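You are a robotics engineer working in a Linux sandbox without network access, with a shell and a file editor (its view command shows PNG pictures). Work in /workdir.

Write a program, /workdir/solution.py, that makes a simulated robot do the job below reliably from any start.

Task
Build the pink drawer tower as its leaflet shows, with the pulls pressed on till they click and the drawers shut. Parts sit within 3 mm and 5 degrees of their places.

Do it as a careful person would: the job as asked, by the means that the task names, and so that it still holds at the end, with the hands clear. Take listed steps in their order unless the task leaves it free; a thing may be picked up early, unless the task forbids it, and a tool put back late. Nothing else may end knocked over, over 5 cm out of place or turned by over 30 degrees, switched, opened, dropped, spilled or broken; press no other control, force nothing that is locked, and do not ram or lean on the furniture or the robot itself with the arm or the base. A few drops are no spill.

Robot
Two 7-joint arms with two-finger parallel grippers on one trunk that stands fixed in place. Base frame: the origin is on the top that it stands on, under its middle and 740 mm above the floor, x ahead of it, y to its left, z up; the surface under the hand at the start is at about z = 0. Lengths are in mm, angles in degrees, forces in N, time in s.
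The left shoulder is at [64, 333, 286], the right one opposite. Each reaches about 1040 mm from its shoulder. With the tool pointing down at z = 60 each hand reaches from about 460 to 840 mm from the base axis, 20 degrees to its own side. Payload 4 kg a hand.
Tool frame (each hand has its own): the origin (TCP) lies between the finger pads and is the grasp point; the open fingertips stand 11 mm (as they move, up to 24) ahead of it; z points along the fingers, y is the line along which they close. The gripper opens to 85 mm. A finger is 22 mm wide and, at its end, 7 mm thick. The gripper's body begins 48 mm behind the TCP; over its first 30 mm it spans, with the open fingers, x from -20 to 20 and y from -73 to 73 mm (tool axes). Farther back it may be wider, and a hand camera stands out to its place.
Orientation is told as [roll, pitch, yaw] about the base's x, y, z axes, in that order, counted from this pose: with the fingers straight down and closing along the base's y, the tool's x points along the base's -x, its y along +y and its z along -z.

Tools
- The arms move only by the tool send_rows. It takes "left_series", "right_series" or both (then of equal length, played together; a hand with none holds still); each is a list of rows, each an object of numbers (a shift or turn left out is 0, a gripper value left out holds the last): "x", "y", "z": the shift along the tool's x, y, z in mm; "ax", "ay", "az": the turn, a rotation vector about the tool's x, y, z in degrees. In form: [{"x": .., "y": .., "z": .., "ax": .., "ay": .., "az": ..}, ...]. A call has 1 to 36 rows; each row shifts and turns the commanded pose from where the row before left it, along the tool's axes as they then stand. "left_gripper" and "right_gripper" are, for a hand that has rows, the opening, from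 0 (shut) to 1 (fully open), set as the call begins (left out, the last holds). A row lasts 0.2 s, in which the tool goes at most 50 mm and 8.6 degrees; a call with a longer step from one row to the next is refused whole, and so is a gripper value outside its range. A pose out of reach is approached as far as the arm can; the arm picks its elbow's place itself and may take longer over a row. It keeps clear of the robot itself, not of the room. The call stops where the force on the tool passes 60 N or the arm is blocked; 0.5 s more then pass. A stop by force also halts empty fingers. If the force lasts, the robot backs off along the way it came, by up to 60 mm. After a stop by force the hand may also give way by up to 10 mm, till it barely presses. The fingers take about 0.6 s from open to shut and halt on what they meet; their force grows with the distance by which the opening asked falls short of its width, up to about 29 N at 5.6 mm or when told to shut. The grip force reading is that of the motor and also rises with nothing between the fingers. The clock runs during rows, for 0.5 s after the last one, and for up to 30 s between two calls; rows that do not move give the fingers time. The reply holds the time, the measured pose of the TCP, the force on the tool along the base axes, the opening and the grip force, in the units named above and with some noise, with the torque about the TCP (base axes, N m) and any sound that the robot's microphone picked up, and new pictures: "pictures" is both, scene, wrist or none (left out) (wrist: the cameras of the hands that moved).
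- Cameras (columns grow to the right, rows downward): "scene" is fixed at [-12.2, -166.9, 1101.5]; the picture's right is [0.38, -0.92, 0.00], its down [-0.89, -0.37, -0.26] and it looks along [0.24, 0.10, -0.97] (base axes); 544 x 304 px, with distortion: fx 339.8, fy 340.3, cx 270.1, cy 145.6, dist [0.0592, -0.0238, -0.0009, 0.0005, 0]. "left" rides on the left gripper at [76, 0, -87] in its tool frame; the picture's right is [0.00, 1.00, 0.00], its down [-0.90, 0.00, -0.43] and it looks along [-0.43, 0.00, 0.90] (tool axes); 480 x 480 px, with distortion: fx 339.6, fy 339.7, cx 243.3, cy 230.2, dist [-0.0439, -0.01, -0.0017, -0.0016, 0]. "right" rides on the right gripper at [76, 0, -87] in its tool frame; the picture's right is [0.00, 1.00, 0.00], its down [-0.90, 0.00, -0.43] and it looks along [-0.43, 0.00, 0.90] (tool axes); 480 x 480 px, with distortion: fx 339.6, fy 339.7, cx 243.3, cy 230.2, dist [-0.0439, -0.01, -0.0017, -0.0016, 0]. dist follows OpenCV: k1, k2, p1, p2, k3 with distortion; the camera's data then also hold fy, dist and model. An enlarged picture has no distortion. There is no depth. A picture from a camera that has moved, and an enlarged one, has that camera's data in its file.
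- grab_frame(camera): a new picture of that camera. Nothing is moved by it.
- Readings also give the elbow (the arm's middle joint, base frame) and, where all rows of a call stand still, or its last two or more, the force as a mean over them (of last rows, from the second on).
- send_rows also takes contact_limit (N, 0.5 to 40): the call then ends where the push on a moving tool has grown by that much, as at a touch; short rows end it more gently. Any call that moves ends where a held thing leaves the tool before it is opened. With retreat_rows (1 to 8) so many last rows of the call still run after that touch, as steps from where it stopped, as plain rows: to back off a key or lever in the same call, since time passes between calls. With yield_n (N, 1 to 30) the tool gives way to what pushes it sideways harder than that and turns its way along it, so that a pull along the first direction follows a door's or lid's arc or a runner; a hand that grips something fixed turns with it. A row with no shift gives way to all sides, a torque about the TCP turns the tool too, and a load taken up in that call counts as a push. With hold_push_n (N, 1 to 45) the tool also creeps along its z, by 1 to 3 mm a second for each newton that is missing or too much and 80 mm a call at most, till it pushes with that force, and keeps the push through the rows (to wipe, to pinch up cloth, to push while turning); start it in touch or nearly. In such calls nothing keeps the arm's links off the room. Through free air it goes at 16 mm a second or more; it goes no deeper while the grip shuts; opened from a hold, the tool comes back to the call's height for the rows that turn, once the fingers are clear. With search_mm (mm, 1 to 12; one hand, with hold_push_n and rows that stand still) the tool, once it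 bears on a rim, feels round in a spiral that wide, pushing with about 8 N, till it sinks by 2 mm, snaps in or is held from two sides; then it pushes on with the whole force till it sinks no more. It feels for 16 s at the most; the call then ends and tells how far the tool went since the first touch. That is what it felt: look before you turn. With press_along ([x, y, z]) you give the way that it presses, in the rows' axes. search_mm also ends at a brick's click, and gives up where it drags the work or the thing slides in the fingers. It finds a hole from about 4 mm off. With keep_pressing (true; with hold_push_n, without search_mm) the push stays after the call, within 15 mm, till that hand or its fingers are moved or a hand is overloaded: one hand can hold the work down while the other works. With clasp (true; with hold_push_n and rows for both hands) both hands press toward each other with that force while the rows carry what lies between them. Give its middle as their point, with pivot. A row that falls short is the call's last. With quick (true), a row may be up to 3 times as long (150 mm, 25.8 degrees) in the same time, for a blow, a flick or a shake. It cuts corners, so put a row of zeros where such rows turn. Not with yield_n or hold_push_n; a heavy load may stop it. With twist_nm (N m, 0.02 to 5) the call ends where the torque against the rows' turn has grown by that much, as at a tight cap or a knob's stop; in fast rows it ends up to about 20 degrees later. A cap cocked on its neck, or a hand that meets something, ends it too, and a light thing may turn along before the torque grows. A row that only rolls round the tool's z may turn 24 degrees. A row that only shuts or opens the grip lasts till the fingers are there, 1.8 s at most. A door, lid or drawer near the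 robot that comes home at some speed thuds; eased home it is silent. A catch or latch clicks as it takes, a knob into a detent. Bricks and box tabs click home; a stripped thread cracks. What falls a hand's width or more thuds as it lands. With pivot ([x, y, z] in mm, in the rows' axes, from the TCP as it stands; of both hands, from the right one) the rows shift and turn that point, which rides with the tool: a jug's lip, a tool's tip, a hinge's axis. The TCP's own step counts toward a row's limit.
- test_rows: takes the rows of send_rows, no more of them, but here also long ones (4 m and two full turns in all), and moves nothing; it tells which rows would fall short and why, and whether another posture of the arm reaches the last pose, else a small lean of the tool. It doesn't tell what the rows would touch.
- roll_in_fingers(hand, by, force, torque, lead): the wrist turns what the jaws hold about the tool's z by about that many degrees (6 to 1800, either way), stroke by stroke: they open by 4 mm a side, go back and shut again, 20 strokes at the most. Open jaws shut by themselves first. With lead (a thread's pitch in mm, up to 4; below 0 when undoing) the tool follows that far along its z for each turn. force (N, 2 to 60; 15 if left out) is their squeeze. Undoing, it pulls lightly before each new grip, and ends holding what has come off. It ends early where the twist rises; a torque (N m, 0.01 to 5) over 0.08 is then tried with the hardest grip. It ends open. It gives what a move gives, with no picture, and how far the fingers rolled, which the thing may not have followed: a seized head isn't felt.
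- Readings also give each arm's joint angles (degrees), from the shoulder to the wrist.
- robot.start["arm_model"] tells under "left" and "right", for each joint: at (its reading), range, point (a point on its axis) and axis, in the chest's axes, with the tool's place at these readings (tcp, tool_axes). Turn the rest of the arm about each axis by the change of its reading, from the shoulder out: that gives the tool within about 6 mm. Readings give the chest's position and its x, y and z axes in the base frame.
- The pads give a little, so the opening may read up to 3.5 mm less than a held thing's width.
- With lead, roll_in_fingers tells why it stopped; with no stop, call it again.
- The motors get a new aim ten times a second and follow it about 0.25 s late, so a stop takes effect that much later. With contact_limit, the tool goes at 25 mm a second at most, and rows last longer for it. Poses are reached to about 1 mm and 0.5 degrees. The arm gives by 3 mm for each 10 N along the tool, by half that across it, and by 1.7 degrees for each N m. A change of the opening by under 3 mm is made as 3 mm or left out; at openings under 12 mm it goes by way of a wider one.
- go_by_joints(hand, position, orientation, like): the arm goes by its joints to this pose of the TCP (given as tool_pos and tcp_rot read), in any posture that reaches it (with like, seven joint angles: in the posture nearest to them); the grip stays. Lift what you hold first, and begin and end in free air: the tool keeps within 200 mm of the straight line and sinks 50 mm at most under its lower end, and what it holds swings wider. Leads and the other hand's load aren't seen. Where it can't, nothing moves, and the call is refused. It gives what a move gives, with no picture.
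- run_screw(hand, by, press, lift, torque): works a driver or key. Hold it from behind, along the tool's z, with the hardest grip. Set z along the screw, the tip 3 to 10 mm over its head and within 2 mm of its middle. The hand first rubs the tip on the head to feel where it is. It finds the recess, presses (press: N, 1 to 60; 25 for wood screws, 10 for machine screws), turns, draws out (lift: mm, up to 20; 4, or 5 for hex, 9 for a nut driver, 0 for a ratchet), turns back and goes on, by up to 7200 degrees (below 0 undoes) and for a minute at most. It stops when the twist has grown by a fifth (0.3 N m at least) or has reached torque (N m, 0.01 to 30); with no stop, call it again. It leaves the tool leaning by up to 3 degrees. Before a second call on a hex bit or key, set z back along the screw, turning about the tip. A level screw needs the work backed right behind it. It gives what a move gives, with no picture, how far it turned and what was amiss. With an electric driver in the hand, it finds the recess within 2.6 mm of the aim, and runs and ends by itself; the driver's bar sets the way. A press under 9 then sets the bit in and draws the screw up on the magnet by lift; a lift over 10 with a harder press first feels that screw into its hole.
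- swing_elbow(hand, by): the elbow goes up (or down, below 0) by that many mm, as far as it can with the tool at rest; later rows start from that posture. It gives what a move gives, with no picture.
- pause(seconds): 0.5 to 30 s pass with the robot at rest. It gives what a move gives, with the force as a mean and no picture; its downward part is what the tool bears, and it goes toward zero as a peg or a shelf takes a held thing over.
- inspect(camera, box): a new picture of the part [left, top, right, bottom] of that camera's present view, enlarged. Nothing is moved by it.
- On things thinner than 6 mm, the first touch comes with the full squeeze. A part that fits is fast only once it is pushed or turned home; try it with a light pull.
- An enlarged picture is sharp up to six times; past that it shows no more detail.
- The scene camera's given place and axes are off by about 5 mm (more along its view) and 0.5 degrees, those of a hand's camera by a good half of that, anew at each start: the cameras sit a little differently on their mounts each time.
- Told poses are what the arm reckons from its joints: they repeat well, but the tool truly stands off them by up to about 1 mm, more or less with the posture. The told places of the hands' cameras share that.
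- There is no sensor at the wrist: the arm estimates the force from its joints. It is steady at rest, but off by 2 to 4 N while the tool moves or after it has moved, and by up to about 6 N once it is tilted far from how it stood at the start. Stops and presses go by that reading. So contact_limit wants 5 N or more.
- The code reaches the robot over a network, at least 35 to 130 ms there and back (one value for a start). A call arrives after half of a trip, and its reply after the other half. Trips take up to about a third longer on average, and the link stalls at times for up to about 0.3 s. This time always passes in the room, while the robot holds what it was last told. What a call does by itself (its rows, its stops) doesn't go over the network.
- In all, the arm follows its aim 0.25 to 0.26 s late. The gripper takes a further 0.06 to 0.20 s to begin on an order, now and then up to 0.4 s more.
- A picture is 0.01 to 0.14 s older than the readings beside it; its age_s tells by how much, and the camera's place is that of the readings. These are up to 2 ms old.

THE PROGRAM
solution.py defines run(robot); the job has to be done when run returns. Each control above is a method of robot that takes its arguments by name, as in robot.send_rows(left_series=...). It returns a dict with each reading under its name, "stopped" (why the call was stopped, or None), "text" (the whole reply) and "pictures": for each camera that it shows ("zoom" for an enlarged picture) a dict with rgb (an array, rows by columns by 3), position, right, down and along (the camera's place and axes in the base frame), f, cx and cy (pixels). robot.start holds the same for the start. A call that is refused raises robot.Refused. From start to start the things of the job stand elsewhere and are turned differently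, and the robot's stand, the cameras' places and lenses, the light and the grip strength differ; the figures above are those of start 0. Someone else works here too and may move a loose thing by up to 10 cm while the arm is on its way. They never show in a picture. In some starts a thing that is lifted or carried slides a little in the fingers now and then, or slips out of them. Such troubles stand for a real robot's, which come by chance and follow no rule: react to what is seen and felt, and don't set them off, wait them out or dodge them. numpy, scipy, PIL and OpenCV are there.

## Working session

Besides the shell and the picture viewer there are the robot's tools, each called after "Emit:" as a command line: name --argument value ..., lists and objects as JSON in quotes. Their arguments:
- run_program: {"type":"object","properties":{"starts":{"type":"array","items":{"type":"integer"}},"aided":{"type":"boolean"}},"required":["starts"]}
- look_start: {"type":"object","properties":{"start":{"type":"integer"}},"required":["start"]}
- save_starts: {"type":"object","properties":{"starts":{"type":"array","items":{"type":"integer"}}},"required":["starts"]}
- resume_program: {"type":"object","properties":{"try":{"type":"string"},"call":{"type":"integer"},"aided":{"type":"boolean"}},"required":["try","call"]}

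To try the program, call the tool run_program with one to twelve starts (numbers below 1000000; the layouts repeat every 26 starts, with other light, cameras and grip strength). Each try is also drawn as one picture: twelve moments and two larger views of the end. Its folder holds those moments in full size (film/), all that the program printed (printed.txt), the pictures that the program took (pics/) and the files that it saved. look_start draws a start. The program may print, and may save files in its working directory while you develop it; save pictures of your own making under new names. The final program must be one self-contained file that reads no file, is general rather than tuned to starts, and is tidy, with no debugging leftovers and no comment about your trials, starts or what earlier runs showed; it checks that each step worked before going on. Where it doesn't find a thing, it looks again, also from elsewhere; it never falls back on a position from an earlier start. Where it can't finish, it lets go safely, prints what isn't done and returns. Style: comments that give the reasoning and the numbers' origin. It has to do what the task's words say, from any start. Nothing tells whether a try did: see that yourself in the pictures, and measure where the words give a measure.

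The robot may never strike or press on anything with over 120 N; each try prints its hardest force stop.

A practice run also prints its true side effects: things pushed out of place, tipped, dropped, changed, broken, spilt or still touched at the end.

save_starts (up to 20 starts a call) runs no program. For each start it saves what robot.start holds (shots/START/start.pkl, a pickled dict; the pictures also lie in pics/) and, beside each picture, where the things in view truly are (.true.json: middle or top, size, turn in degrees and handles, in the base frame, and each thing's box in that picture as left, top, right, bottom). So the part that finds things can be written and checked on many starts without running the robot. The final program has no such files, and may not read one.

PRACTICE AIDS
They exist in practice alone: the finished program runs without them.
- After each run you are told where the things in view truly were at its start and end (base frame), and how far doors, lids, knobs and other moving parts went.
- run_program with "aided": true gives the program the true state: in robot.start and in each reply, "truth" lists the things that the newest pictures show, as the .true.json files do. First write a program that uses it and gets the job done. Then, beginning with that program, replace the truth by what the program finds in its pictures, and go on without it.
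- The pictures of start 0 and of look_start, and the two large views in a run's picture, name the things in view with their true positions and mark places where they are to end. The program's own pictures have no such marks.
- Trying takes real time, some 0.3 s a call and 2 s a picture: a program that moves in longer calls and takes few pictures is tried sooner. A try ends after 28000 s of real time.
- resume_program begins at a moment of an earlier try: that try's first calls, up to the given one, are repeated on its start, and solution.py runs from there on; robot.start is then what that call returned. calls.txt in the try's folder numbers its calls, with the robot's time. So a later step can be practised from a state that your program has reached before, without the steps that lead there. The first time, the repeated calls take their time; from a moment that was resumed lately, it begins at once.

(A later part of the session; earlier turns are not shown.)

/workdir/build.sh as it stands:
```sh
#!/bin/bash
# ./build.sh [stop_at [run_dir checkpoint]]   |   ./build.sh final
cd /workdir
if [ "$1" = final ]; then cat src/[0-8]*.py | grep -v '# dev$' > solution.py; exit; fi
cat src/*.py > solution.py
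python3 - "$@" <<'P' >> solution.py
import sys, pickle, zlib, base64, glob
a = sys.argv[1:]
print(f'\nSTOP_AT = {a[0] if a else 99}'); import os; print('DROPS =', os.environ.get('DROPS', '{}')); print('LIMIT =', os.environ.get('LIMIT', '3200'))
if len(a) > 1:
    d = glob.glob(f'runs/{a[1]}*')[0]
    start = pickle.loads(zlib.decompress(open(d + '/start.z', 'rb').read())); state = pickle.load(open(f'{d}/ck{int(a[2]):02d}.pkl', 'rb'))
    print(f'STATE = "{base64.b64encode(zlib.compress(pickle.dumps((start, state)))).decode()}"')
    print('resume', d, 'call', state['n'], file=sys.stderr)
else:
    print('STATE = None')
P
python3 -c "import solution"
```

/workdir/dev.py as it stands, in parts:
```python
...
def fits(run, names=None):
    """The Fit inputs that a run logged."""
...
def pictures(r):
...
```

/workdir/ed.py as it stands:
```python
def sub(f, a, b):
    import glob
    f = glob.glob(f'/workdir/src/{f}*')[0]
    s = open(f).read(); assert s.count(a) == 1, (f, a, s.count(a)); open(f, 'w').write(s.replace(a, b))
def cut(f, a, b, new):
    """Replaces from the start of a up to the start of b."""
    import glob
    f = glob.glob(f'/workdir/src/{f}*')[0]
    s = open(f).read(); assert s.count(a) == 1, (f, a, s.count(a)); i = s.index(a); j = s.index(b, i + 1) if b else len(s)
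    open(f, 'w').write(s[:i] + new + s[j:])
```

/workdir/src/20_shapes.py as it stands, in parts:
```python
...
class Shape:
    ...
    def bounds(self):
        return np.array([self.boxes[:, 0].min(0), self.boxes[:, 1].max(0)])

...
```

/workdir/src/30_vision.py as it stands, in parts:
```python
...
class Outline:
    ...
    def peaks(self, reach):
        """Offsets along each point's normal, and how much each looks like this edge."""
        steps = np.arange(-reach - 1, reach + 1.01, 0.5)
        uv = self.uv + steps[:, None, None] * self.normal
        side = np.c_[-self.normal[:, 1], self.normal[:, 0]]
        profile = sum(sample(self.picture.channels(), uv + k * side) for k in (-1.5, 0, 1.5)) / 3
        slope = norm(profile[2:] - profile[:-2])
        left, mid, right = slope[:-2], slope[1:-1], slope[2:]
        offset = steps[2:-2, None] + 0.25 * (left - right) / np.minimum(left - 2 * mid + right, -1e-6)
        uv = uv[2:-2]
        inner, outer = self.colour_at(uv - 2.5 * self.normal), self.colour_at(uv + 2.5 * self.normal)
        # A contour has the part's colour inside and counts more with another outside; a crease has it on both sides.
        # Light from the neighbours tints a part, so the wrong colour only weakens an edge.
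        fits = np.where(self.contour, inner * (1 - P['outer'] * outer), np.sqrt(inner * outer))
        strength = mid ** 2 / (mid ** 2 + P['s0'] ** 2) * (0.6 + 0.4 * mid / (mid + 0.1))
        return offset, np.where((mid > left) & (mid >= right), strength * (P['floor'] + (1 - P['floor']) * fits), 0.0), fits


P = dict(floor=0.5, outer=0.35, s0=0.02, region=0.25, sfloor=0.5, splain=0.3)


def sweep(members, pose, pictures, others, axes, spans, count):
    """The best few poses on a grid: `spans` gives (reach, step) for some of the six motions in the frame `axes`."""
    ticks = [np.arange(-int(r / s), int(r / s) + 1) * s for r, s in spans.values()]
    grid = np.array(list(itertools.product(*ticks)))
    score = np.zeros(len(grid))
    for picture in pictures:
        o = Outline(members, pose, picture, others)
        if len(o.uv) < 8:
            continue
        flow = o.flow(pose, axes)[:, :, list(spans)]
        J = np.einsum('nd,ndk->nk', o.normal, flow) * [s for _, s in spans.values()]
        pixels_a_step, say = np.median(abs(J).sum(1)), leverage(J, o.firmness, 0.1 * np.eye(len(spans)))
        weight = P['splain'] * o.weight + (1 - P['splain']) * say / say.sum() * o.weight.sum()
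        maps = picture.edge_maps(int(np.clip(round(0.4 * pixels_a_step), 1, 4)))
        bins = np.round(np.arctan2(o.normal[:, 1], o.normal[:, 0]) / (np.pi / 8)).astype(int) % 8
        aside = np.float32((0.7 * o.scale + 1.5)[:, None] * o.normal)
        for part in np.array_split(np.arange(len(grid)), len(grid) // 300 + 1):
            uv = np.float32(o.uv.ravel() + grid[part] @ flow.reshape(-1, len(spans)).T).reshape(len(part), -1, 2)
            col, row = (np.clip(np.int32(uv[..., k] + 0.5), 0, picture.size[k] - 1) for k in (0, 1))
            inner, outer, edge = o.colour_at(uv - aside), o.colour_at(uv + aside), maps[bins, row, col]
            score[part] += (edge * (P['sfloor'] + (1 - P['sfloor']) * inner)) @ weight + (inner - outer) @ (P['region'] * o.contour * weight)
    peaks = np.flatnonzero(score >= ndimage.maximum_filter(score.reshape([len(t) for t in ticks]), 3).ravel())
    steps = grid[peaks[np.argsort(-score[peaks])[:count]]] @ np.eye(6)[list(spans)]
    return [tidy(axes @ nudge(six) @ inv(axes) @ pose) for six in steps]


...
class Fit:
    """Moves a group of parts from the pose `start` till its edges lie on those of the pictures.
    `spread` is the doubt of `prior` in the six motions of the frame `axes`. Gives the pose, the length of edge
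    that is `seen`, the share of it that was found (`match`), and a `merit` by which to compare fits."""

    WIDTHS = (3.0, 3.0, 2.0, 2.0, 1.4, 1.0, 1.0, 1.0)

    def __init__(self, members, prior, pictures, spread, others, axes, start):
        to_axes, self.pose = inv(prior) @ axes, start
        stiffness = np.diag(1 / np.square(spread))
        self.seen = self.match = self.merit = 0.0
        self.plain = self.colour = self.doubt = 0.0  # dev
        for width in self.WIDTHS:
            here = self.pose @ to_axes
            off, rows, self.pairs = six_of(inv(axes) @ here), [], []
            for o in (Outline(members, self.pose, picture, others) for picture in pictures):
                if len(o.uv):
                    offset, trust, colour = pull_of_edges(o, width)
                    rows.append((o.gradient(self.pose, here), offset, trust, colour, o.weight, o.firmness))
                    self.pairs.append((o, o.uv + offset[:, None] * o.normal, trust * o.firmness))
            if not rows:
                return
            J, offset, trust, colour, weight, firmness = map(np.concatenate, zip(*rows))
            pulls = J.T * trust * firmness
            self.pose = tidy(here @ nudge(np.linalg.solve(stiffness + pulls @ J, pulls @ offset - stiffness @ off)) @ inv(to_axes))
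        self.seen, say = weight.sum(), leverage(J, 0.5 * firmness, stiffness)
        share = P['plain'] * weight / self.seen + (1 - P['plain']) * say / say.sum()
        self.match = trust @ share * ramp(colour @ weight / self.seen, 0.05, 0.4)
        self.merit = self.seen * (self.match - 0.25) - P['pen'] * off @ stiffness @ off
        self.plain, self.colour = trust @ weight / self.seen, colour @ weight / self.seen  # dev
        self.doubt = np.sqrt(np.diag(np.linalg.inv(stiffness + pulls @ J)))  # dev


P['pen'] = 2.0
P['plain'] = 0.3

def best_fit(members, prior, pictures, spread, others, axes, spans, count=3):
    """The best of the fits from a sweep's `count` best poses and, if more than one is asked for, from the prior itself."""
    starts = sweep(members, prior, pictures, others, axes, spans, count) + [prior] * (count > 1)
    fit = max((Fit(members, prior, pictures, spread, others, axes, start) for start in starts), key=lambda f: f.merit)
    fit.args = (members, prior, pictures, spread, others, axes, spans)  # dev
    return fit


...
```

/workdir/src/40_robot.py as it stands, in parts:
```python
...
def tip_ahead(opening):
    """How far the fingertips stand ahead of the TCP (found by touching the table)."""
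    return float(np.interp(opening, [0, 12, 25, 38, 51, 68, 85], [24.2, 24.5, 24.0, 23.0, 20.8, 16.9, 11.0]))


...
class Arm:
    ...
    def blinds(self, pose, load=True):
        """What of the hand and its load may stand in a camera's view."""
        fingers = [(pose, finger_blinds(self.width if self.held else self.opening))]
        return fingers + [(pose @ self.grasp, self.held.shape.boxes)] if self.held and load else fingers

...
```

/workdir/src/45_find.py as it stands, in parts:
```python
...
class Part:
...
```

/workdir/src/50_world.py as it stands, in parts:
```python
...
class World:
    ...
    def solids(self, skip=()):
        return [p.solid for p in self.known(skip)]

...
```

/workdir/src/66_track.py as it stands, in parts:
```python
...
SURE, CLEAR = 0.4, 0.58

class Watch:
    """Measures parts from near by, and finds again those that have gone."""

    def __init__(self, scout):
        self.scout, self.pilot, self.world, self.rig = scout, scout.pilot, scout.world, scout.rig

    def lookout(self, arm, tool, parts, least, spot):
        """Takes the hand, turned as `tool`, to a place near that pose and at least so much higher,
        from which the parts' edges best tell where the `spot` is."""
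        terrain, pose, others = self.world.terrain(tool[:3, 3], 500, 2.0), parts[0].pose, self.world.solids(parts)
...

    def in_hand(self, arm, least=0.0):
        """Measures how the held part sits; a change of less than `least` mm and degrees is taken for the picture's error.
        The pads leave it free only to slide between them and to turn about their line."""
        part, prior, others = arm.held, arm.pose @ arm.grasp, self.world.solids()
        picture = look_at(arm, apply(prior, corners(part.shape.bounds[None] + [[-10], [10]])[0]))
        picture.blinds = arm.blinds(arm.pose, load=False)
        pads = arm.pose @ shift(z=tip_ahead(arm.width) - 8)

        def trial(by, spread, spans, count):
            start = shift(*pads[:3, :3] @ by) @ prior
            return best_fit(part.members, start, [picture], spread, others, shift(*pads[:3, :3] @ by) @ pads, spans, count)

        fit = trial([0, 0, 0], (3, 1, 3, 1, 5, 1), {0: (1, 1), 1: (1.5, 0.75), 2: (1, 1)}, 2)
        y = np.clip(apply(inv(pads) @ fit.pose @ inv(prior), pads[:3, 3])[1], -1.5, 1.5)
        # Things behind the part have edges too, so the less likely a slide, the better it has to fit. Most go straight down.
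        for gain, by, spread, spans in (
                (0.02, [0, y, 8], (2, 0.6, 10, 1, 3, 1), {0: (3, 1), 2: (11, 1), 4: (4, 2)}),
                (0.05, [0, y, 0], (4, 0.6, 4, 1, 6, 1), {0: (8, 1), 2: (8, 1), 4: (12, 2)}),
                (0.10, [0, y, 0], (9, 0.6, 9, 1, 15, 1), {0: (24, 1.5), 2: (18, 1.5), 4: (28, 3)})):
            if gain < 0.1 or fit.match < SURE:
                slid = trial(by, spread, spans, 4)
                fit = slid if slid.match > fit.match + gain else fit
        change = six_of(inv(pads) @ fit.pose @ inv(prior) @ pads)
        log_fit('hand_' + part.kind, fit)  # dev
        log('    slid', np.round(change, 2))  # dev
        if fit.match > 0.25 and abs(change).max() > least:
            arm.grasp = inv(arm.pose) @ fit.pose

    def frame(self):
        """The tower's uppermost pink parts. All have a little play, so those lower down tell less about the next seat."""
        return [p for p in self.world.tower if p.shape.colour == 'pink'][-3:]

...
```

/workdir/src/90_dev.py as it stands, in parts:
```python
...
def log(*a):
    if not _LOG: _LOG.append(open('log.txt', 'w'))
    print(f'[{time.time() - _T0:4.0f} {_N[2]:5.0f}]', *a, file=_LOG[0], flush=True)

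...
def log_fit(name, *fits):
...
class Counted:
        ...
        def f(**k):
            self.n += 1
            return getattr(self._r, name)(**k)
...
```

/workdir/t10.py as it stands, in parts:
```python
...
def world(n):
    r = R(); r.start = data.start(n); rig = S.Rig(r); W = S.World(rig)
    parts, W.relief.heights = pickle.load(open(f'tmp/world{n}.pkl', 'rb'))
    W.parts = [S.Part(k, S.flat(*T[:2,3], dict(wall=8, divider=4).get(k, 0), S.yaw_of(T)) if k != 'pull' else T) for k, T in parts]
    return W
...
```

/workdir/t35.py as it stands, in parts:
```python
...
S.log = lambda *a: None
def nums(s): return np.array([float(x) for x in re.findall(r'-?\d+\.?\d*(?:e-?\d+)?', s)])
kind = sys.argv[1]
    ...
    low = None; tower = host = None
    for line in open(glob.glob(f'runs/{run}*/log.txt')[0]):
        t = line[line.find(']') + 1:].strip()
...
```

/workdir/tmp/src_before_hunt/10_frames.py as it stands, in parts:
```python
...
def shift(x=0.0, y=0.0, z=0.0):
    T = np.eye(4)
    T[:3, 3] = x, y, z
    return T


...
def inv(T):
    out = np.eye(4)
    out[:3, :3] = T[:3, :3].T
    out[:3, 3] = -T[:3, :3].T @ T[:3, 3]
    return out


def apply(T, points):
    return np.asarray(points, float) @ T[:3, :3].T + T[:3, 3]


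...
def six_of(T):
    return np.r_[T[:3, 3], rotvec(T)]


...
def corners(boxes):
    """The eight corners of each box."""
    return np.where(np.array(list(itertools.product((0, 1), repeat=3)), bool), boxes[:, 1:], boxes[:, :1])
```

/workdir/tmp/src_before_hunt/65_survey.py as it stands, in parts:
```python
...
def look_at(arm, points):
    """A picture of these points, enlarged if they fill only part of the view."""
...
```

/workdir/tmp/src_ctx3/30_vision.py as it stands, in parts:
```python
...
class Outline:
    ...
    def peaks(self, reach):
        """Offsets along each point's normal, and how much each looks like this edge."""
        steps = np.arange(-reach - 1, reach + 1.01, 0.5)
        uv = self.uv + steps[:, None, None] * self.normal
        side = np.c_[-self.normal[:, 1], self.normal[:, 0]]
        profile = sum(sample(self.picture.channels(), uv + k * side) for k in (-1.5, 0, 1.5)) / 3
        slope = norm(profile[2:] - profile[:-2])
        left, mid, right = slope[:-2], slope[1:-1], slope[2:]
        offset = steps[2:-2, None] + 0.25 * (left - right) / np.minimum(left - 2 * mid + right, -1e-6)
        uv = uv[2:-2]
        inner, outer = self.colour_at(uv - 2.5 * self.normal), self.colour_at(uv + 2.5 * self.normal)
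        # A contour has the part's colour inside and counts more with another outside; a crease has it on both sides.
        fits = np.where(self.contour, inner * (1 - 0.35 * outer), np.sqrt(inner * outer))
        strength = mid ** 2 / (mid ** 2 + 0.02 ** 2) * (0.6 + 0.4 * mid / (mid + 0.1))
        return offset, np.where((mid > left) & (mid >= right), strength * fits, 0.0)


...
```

```bash
cd /workdir && python3 - <<'E'
from ed import *
cut('66', "    def in_hand(self, arm, least=0.0):", "    def frame(self):", '''    def in_hand(self, arm, prior):
        """The held part's pose, or None, and the picture that shows it. `prior` is where it would be if it has not slid."""
        part = arm.held
        picture = look_at(arm, apply(prior, corners(part.shape.bounds[None] + [[-10], [10]])[0]))
        picture.blinds, blinds = arm.blinds(arm.pose, load=False), picture.blinds
        fit = fit_held(part, prior, arm.pose @ shift(z=tip_ahead(arm.width) - 8), picture, self.world.solids())
        log_fit('hand_' + part.kind, fit)  # dev
        log('    slid', np.round(six_of(shift(z=8 - tip_ahead(arm.width)) @ inv(arm.pose) @ fit.pose @ inv(prior) @ arm.pose @ shift(z=tip_ahead(arm.width) - 8)), 2))  # dev
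        picture.blinds = blinds
        return fit.pose if fit.match > 0.25 else None, picture

''')
sub('66', '''class Watch:
''', '''def fit_held(part, prior, pads, picture, others):
    """Fits a part between the `pads`, which leave it free only to slide and to turn about their line."""
    def trial(by, spread, spans, count):
        slide = shift(*pads[:3, :3] @ by)
        return best_fit(part.members, slide @ prior, [picture], spread, others, slide @ pads, spans, count)

    fit = trial([0, 0, 0], (1.3, 1, 1.5, 1, 4, 1), {0: (1, 1), 1: (1.5, 0.75), 2: (1, 1)}, 2)
    y = np.clip(apply(inv(pads) @ fit.pose @ inv(prior), pads[:3, 3])[1], -1.5, 1.5)
    # Things behind the part have edges too, so the less likely a slide, the better it has to fit. Most go straight down.
    for gain, by, spread, spans in (
            (0.01, [0, y, 7], (1.2, 0.6, 8, 1, 3, 1), {0: (3, 1), 2: (12, 1), 4: (4, 2)}),
            (0.05, [0, y, 0], (4, 0.6, 4, 1, 6, 1), {0: (8, 1), 2: (8, 1), 4: (12, 2)}),
            (0.10, [0, y, 0], (9, 0.6, 9, 1, 15, 1), {0: (24, 1.5), 2: (18, 1.5), 4: (28, 3)})):
        if gain < 0.1 or fit.match < SURE:
            slid = trial(by, spread, spans, 4)
            worth = [40 * f.match + (f.merit - f.seen * (f.match - 0.25)) / 2 for f in (slid, fit)]
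            fit = slid if worth[0] > worth[1] + 40 * gain + 1 else fit
    return fit


class Watch:
''')
E
./build.sh; cat > t36.py <<'E'
import sys, re
from dev import *
S.log = lambda *a: None
def nums(s): return np.array([float(x) for x in re.findall(r'-?\d+\.?\d*(?:e-?\d+)?', s)])
kind = sys.argv[1]; out = []
for run in sys.argv[2:]:
    rs = {r.n: r for r in fits(run)}
    fresh = False; rec = None
    for line in open(glob.glob(f'runs/{run}*/log.txt')[0]):
        t = line[line.find(']') + 1:].strip()
        if t.startswith('PLAN'): fresh = 'STOP' not in t
        if t.startswith('fit f'):
            r = rs[int(t.split()[1][1:])]
            if r.name == 'hand_' + kind and fresh:
                fresh = False
                pic = pictures(r)[0]; pose = pic.blinds[0][0]; width = 2 * pic.blinds[0][1][6, 0, 1]
                pads = pose @ S.shift(z=S.tip_ahead(width) - 8)
                prior = pads @ S.inv(r.axes) @ r.prior
                fit = S.fit_held(S.Part(kind, prior), prior, pads, pic, r.others)
                rec = [S.six_of(S.inv(pads) @ X @ S.inv(prior) @ pads)[[0, 2, 4]] for X in (r.pose, fit.pose)] + [r.n, fit.match]
        if t.startswith('lowered') and rec:
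            z = nums(t)[2]; out.append((rec[0], rec[1], z))
            if z > 5 or abs(rec[0] - rec[1]).max() > 1.2 or abs(z + rec[0][1] - rec[1][1]) > 2.5: print(run, rec[2], 'old', rec[0], 'new', rec[1], 'true z', round(z + rec[0][1], 1), round(rec[3], 2), flush=True)
            rec = None
ok = [o for o in out if o[2] < 5]
print(len(out), 'z error old', np.mean([o[2] for o in ok]), np.std([o[2] for o in ok]), 'new', np.mean([o[2] + o[0][1] - o[1][1] for o in ok]), np.std([o[2] + o[0][1] - o[1][1] for o in ok]), 'x', np.median([o[1][0] for o in ok]))
E
R=$(ls runs | grep -E "^02[3-8]" | grep -vE "150|155"); time python3 t36.py divider $R
```

```text
026_start67 61 old [-0.63  3.54 -0.09] new [-0.33  2.8  -0.23] true z 25.7 0.75
027_start100 49 old [-1.47 -4.8   0.05] new [-2.82 -1.36  0.65] true z 17.3 0.71
028_start132 94 old [-1.98 -0.49 -0.38] new [-2.02 -0.44 -0.41] true z 3.1 0.63
028_start132 229 old [ 0.19  0.14 -0.41] new [ 0.18  0.09 -0.36] true z 3.4 0.69
028_start140 33 old [-0.93  2.61 -0.16] new [-0.05 -0.01 -0.51] true z 26.0 0.58
028_start147 89 old [-1.12  1.72 -0.27] new [-0.19 -0.05 -0.07] true z 1.9 0.54
36 z error old 0.3075757575757576 1.046370437629828 new 0.49678734974861594 1.096948254433684 x -0.28848595195196935
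real	0m28.221s
user	0m27.767s
sys	0m0.236s
```

```bash
cd /workdir && for k in divider pull wall shelf top; do echo $k; python3 t35.py $k 028_start132 028_start140 028_start136 | cut -c10- | awk 'NR<=26' | sed 's/felt.*hand/hand/; s/dz [^ ]* //' ; done 2>&1 | cut -c1-100
```

```text
divider
Traceback (most recent call last):
  File "/workdir/t35.py", line 24, in <module>
    print(run, r.n, 'z', round(low[2]), 'felt', p[:2], 'hand', a[:2], 'both', b[:2], 'dz', round(b[2
                                                                                                    
TypeError: 'float' object is not subscriptable
132 58 z -1 hand [-0.11 -0.3 ] both [ 0.37 -0.14] match 0.59 87 [0.25 0.8 ]
132 66 z 19 hand [ 1.65 -0.08] both [ 1.51 -0.6 ] match 0.65 226 [0.14 0.11]
132 67 z 18 hand [1.52 0.4 ] both [1.26 0.01] match 0.64 231 [0.13 0.1 ]
132 68 z 22 hand [-1.53 -0.08] both [-1.68 -0.6 ] match 0.65 258 [0.14 0.09]
132 69 z 18 hand [-0.12  0.99] both [0.04 0.47] match 0.65 223 [0.14 0.1 ]
132 70 z 18 hand [-0.42 -0.68] both [-0.28 -1.16] match 0.64 230 [0.14 0.1 ]
132 78 z 23 hand [-0.23  0.71] both [-0.34  0.07] match 0.67 261 [0.13 0.09]
132 79 z 18 hand [0.17 0.13] both [ 0.04 -0.43] match 0.64 225 [0.14 0.1 ]
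132 80 z 22 hand [-1.81 -0.13] both [-1.94 -0.48] match 0.67 257 [0.13 0.09]
132 81 z 22 hand [-0.71  0.89] both [-0.7   0.41] match 0.64 249 [0.14 0.1 ]
132 82 z 22 hand [ 0.21 -1.99] both [-0.16 -2.36] match 0.65 255 [0.14 0.1 ]
132 83 z 17 hand [0.82 1.22] both [0.8  0.85] match 0.63 210 [0.14 0.11]
132 84 z 21 hand [-1.15 -2.45] both [-1.01 -2.79] match 0.66 249 [0.14 0.1 ]
132 85 z 17 hand [ 0.85 -0.96] both [ 0.85 -1.38] match 0.64 216 [0.13 0.11]
132 86 z 21 hand [-2.6   1.11] both [-2.39  0.81] match 0.65 238 [0.14 0.1 ]
132 97 z 4 hand [0.11 0.45] both [-0.35  0.23] match 0.53 87 [0.24 0.45]
132 105 z 3 hand [0.22 0.47] both [-1.13  0.  ] match 0.5 116 [0.23 0.44]
132 106 z 3 hand [0.35 0.22] both [-1.72 -0.01] match 0.46 138 [0.23 0.44]
132 107 z 28 hand [-0.47  1.35] both [-2.54  1.77] match 0.59 309 [0.12 0.1 ]
132 108 z 29 hand [0.92 3.09] both [-1.14  3.28] match 0.57 293 [0.13 0.1 ]
132 116 z 2 hand [-0.88  0.28] both [-0.7   0.53] match 0.55 103 [0.24 0.41]
132 164 z 0 hand [ 0.43 -0.28] both [ 0.3  -0.19] match 0.57 84 [0.26 0.8 ]
132 232 z 3 hand [-0.53 -0.03] both [-0.53 -0.57] match 0.56 85 [0.24 0.49]
132 240 z -1 hand [0.45 0.27] both [0.48 0.13] match 0.56 86 [0.24 0.62]
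140 36 z 23 hand [0.25 0.36] both [-0.23  0.05] match 0.55 301 [0.13 0.1 ]
140 44 z 14 hand [-0.08 -0.44] both [-0.63 -0.93] match 0.51 245 [0.14 0.12]
pull
132 50 z 4 hand [ -0.06 -60.65] both [ -0.05 -59.63] match 0.61 25 [2.   0.34]
132 156 z 1 hand [ -0.35 -60.41] both [ -0.32 -59.59] match 0.58 109 [2.   0.89]
132 224 z 0 hand [ -0.73 -60.22] both [ -0.73 -59.89] match 0.53 39 [2.   0.34]
140 28 z 1 hand [  0.13 -60.88] both [  0.09 -59.64] match 0.48 39 [2.   0.32]
140 128 z -1 hand [  0.26 -60.38] both [  0.37 -60.68] match 0.49 108 [1.96 0.53]
140 180 z 8 hand [  1.17 -61.  ] both [  0.08 -60.58] match 0.11 122 [0.4  0.53]
140 188 z 1 hand [  0.21 -60.34] both [ -0.67 -60.52] match 0.22 125 [0.47 0.86]
136 27 z 6 hand [  0.14 -59.66] both [ -0.06 -58.86] match 0.34 85 [0.77 0.45]
136 80 z 0 hand [ -0.33 -60.15] both [ -0.32 -60.29] match 0.53 39 [2.   0.34]
wall
132 8 z 1 hand [-45.29  -0.37] both [-44.9   -0.74] match 0.7 234 [0.36 0.14]
132 14 z 0 hand [44.74 -0.1 ] both [44.88 -0.08] match 0.63 231 [0.38 0.15]
132 137 z 0 hand [-45.08  -0.67] both [-45.31  -0.41] match 0.65 507 [0.18 0.12]
132 143 z 0 hand [45.    0.34] both [45.19  0.17] match 0.59 453 [0.2  0.13]
132 182 z 1 hand [-45.1   -0.33] both [-45.03  -0.19] match 0.64 511 [0.18 0.12]
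132 188 z 1 hand [45.63  0.29] both [45.06  0.13] match 0.57 569 [0.2  0.11]
140 9 z 1 hand [-44.2    0.71] both [-44.92  -0.94] match 0.57 239 [0.36 0.17]
140 15 z 0 hand [44.53 -1.22] both [45.26 -1.3 ] match 0.5 215 [0.37 0.18]
140 98 z 0 hand [-45.1   -0.11] both [-45.39  -0.29] match 0.52 476 [0.22 0.12]
140 104 z 1 hand [45.46 -0.07] both [44.82 -0.27] match 0.5 426 [0.25 0.14]
140 156 z 0 hand [-45.25   0.32] both [-45.41  -0.18] match 0.5 497 [0.22 0.12]
140 162 z 0 hand [44.86  0.36] both [44.79 -0.24] match 0.5 437 [0.24 0.13]
136 8 z 1 hand [-45.44  -0.3 ] both [-44.96  -0.49] match 0.63 220 [0.38 0.15]
136 14 z 1 hand [45.02 -1.19] both [44.91 -1.46] match 0.5 255 [0.36 0.19]
136 51 z 1 hand [-44.98  -0.63] both [-45.73  -0.82] match 0.53 485 [0.21 0.13]
136 66 z 1 hand [44.93  0.87] both [44.99  0.46] match 0.52 570 [0.21 0.12]
136 116 z 0 hand [-45.8    0.56] both [-45.78   0.04] match 0.53 488 [0.2  0.12]
136 122 z 0 hand [45.02 -0.18] both [45.42 -0.27] match 0.54 465 [0.22 0.13]
shelf
132 132 z 1 hand [-0.17  0.23] both [0. 0.] match 0.64 185 [0.14 0.27]
132 177 z 0 hand [-0.31  0.86] both [-0.27  0.63] match 0.58 170 [0.26 0.14]
140 93 z 0 hand [0.09 0.08] both [-0.21  0.01] match 0.59 78 [0.28 0.21]
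140 151 z 0 hand [0.11 0.1 ] both [-0.09 -0.1 ] match 0.58 125 [0.25 0.16]
136 46 z 1 hand [-0.02  0.68] both [-0.01  0.22] match 0.65 124 [0.24 0.16]
136 99 z 3 hand [ 0.46 -0.16] both [ 0.76 -0.16] match 0.54 170 [0.16 0.24]
136 111 z 0 hand [ 0.18 -0.29] both [ 0.32 -0.26] match 0.54 140 [0.24 0.16]
top
132 253 z 0 hand [-0.13  0.14] both [-0.31 -0.13] match 0.59 136 [0.15 0.59]
140 209 z 0 hand [0.16 0.67] both [-0.25  0.52] match 0.48 133 [0.17 0.66]
```

```bash
cd /workdir && python3 - <<'E'
from ed import *
sub('30', """        self.seen = self.match = self.merit = 0.0
""", """        self.seen = self.match = self.oddness = self.merit = 0.0
""")
sub('30', """        self.merit = self.seen * (self.match - 0.25) - P['pen'] * off @ stiffness @ off
""", """        self.oddness = off @ stiffness @ off
        self.merit = self.seen * (self.match - 0.25) - 2 * self.oddness
""")
sub('30', "that is `seen`, the share of it that was found (`match`), and a `merit` by which to compare fits.", "that is `seen`, the share of it that was found (`match`), the `oddness` of the pose, and a `merit` by which to compare fits.")
sub('30', "share = P['plain'] * weight / self.seen + (1 - P['plain']) * say / say.sum()", "share = 0.3 * weight / self.seen + 0.7 * say / say.sum()")
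cut('30', "P['pen'] = 2.0", "def best_fit(", "")
cut('30', "P = dict(floor=0.5", "def sweep(", "")
sub('30', "inner * (1 - P['outer'] * outer)", "inner * (1 - 0.35 * outer)")
sub('30', "strength = mid ** 2 / (mid ** 2 + P['s0'] ** 2) * (0.6 + 0.4 * mid / (mid + 0.1))", "strength = mid ** 2 / (mid ** 2 + 0.02 ** 2) * (0.6 + 0.4 * mid / (mid + 0.1))  # the grain makes slopes of up to 0.02")
sub('30', "strength * (P['floor'] + (1 - P['floor']) * fits)", "strength * (1 + fits) / 2")
sub('30', "weight = P['splain'] * o.weight + (1 - P['splain']) * say / say.sum() * o.weight.sum()", "weight = 0.3 * o.weight + 0.7 * say / say.sum() * o.weight.sum()")
sub('30', "(edge * (P['sfloor'] + (1 - P['sfloor']) * inner)) @ weight + (inner - outer) @ (P['region'] * o.contour * weight)", "(edge * (1 + inner) / 2 + 0.25 * o.contour * (inner - outer)) @ weight")
cut('66', "    # Things behind the part have edges too, so the less likely a slide", "    return fit\n", '''    # Things behind the part have edges too, so the less likely a slide and the less is seen, the better it has to fit.
    # Most slides go straight down.
    for gain, by, spread, spans in (
            (0.45, [0, y, 7], (1.2, 0.6, 8, 1, 3, 1), {0: (3, 1), 2: (12, 1), 4: (4, 2)}),
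            (0.9, [0, y, 0], (4, 0.6, 4, 1, 6, 1), {0: (8, 1), 2: (8, 1), 4: (12, 2)}),
            (1.5, [0, y, 0], (9, 0.6, 9, 1, 15, 1), {0: (24, 1.5), 2: (18, 1.5), 4: (28, 3)})):
        if gain < 1 or fit.match < SURE:
            slid = trial(by, spread, spans, 4)
            if slid.match - fit.match + (fit.oddness - slid.oddness) / 40 > gain / np.sqrt(max(slid.seen, 20)):
                fit = slid
''')
E
grep -n "P\[" src/*.py; ./build.sh; cat > t37.py <<'E'
import sys, re
from dev import *
S.log = lambda *a: None
def nums(s): return np.array([float(x) for x in re.findall(r'-?\d+\.?\d*(?:e-?\d+)?', s)])
for run in sys.argv[1:]:
    rs = {r.n: r for r in fits(run)}
    lines = [l[l.find(']') + 1:].strip() for l in open(glob.glob(f'runs/{run}*/log.txt')[0])]
    lines = [l for l in lines if l.startswith(('fit f', 'lowered'))]
    for i, t in enumerate(lines):
        if t.startswith('fit f') and 'hand_' in t:
            r = rs[int(t.split()[1][1:])]; kind = r.name[5:]
            pic = pictures(r)[0]; pose = pic.blinds[0][0]; width = 2 * pic.blinds[0][1][6, 0, 1]
            pads = pose @ S.shift(z=S.tip_ahead(width) - 8)
            prior = pads @ S.inv(r.axes) @ r.prior
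            old = S.six_of(S.inv(pads) @ r.pose @ S.inv(prior) @ pads)[[0, 2, 4]]
            if abs(old).max() < 2: continue
            fit = S.fit_held(S.Part(kind, prior), prior, pads, pic, r.others)
            new = S.six_of(S.inv(pads) @ fit.pose @ S.inv(prior) @ pads)[[0, 2, 4]]
            if lines[i - 1].startswith('lowered'): z = f'felt {nums(lines[i - 1])[2]:.1f}'
            else: z = f'then {next((nums(l)[2] for l in lines[i:] if l.startswith("lowered")), 0) + old[1]:.1f}'
            if abs(old - new).max() > 1.3: print(run[4:], r.n, kind, 'old', old, 'new', new, z, round(fit.match, 2), round(fit.seen), flush=True)
E
R=$(ls runs | grep -E "^02[3-8]" | grep -vE "150|155"); time python3 t37.py $R
```

```text
start53 6 pull old [-1.17 -4.14  0.38] new [-0.79 -0.67 -1.38] then -4.6 0.21 73
start76 147 cup old [ 0.74 -2.45  0.4 ] new [-0.62  0.06  0.99] felt -1.6 0.46 186
start79 119 pull old [-2.25  3.19 -0.15] new [-0.15  0.45 -1.53] then -1.0 0.59 52
start79 126 pull old [-0.84 -0.59  2.36] new [-0.18 -0.29 -1.6 ] felt 0.9 0.56 67
start62 65 pull old [-0.02 -0.73  2.83] new [ 0.25 -0.17 -0.19] felt -0.1 0.58 71
start100 49 divider old [-1.47 -4.8   0.05] new [-2.82 -1.36  0.65] then 17.3 0.71 49
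start103 81 pull old [-0.6  -2.92  8.96] new [-0.28 -0.39 -0.19] then -3.0 0.41 82
start106 48 pull old [-2.8  4.1 -0.7] new [0.3  0.13 0.33] then 2.0 0.39 75
start132 58 divider old [0.   6.95 0.04] new [-0.   -0.01 -0.05] felt -0.7 0.65 30
start132 66 divider old [-0.94 -1.27 -3.56] new [-0.21 -0.1   0.3 ] felt 19.3 0.6 41
start140 33 divider old [-0.93  2.61 -0.16] new [-0.05 -0.01 -0.51] then 26.0 0.58 46
start140 45 divider old [-0.16  6.   -0.02] new [-0.04  0.07 -0.42] felt 12.5 0.66 45
start140 48 divider old [-4.39 -2.92 -2.76] new [-0.38 -7.37 -1.76] felt 4.7 0.73 45
start140 58 divider old [0.01 6.14 0.02] new [ 0.01 -0.02 -0.04] felt 5.2 0.62 25
start140 214 cup old [ 0.53 -2.48  0.73] new [-0.91  0.3   1.35] felt -1.9 0.54 186
start145 67 drawer old [ 0.32  1.02 -5.26] new [ 0.84 -0.41 -5.48] felt 31.5 0.52 256
start145 123 pull old [-0.73 -0.37  4.71] new [ 0.36 -0.48  0.77] then -2.4 0.56 72
start147 24 drawer old [-0.86  3.09 -0.26] new [ 0.07  0.28 -0.83] then 2.8 0.45 246
start147 31 pull old [-1.59  0.54  5.27] new [-1.17  1.49 -0.1 ] then 0.0 0.66 68
start147 130 pull old [-1.75  4.17 -0.51] new [-1.88  2.67  5.45] then 3.9 0.76 67
start152 35 divider old [0.   2.73 0.23] new [-0.   -0.1   0.37] felt 0.0 0.6 55
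start152 81 divider old [-0.    3.29  0.2 ] new [ 0.1  -0.01 -0.13] felt 1.2 0.58 48
real	0m50.003s
user	0m49.597s
sys	0m0.288s
```

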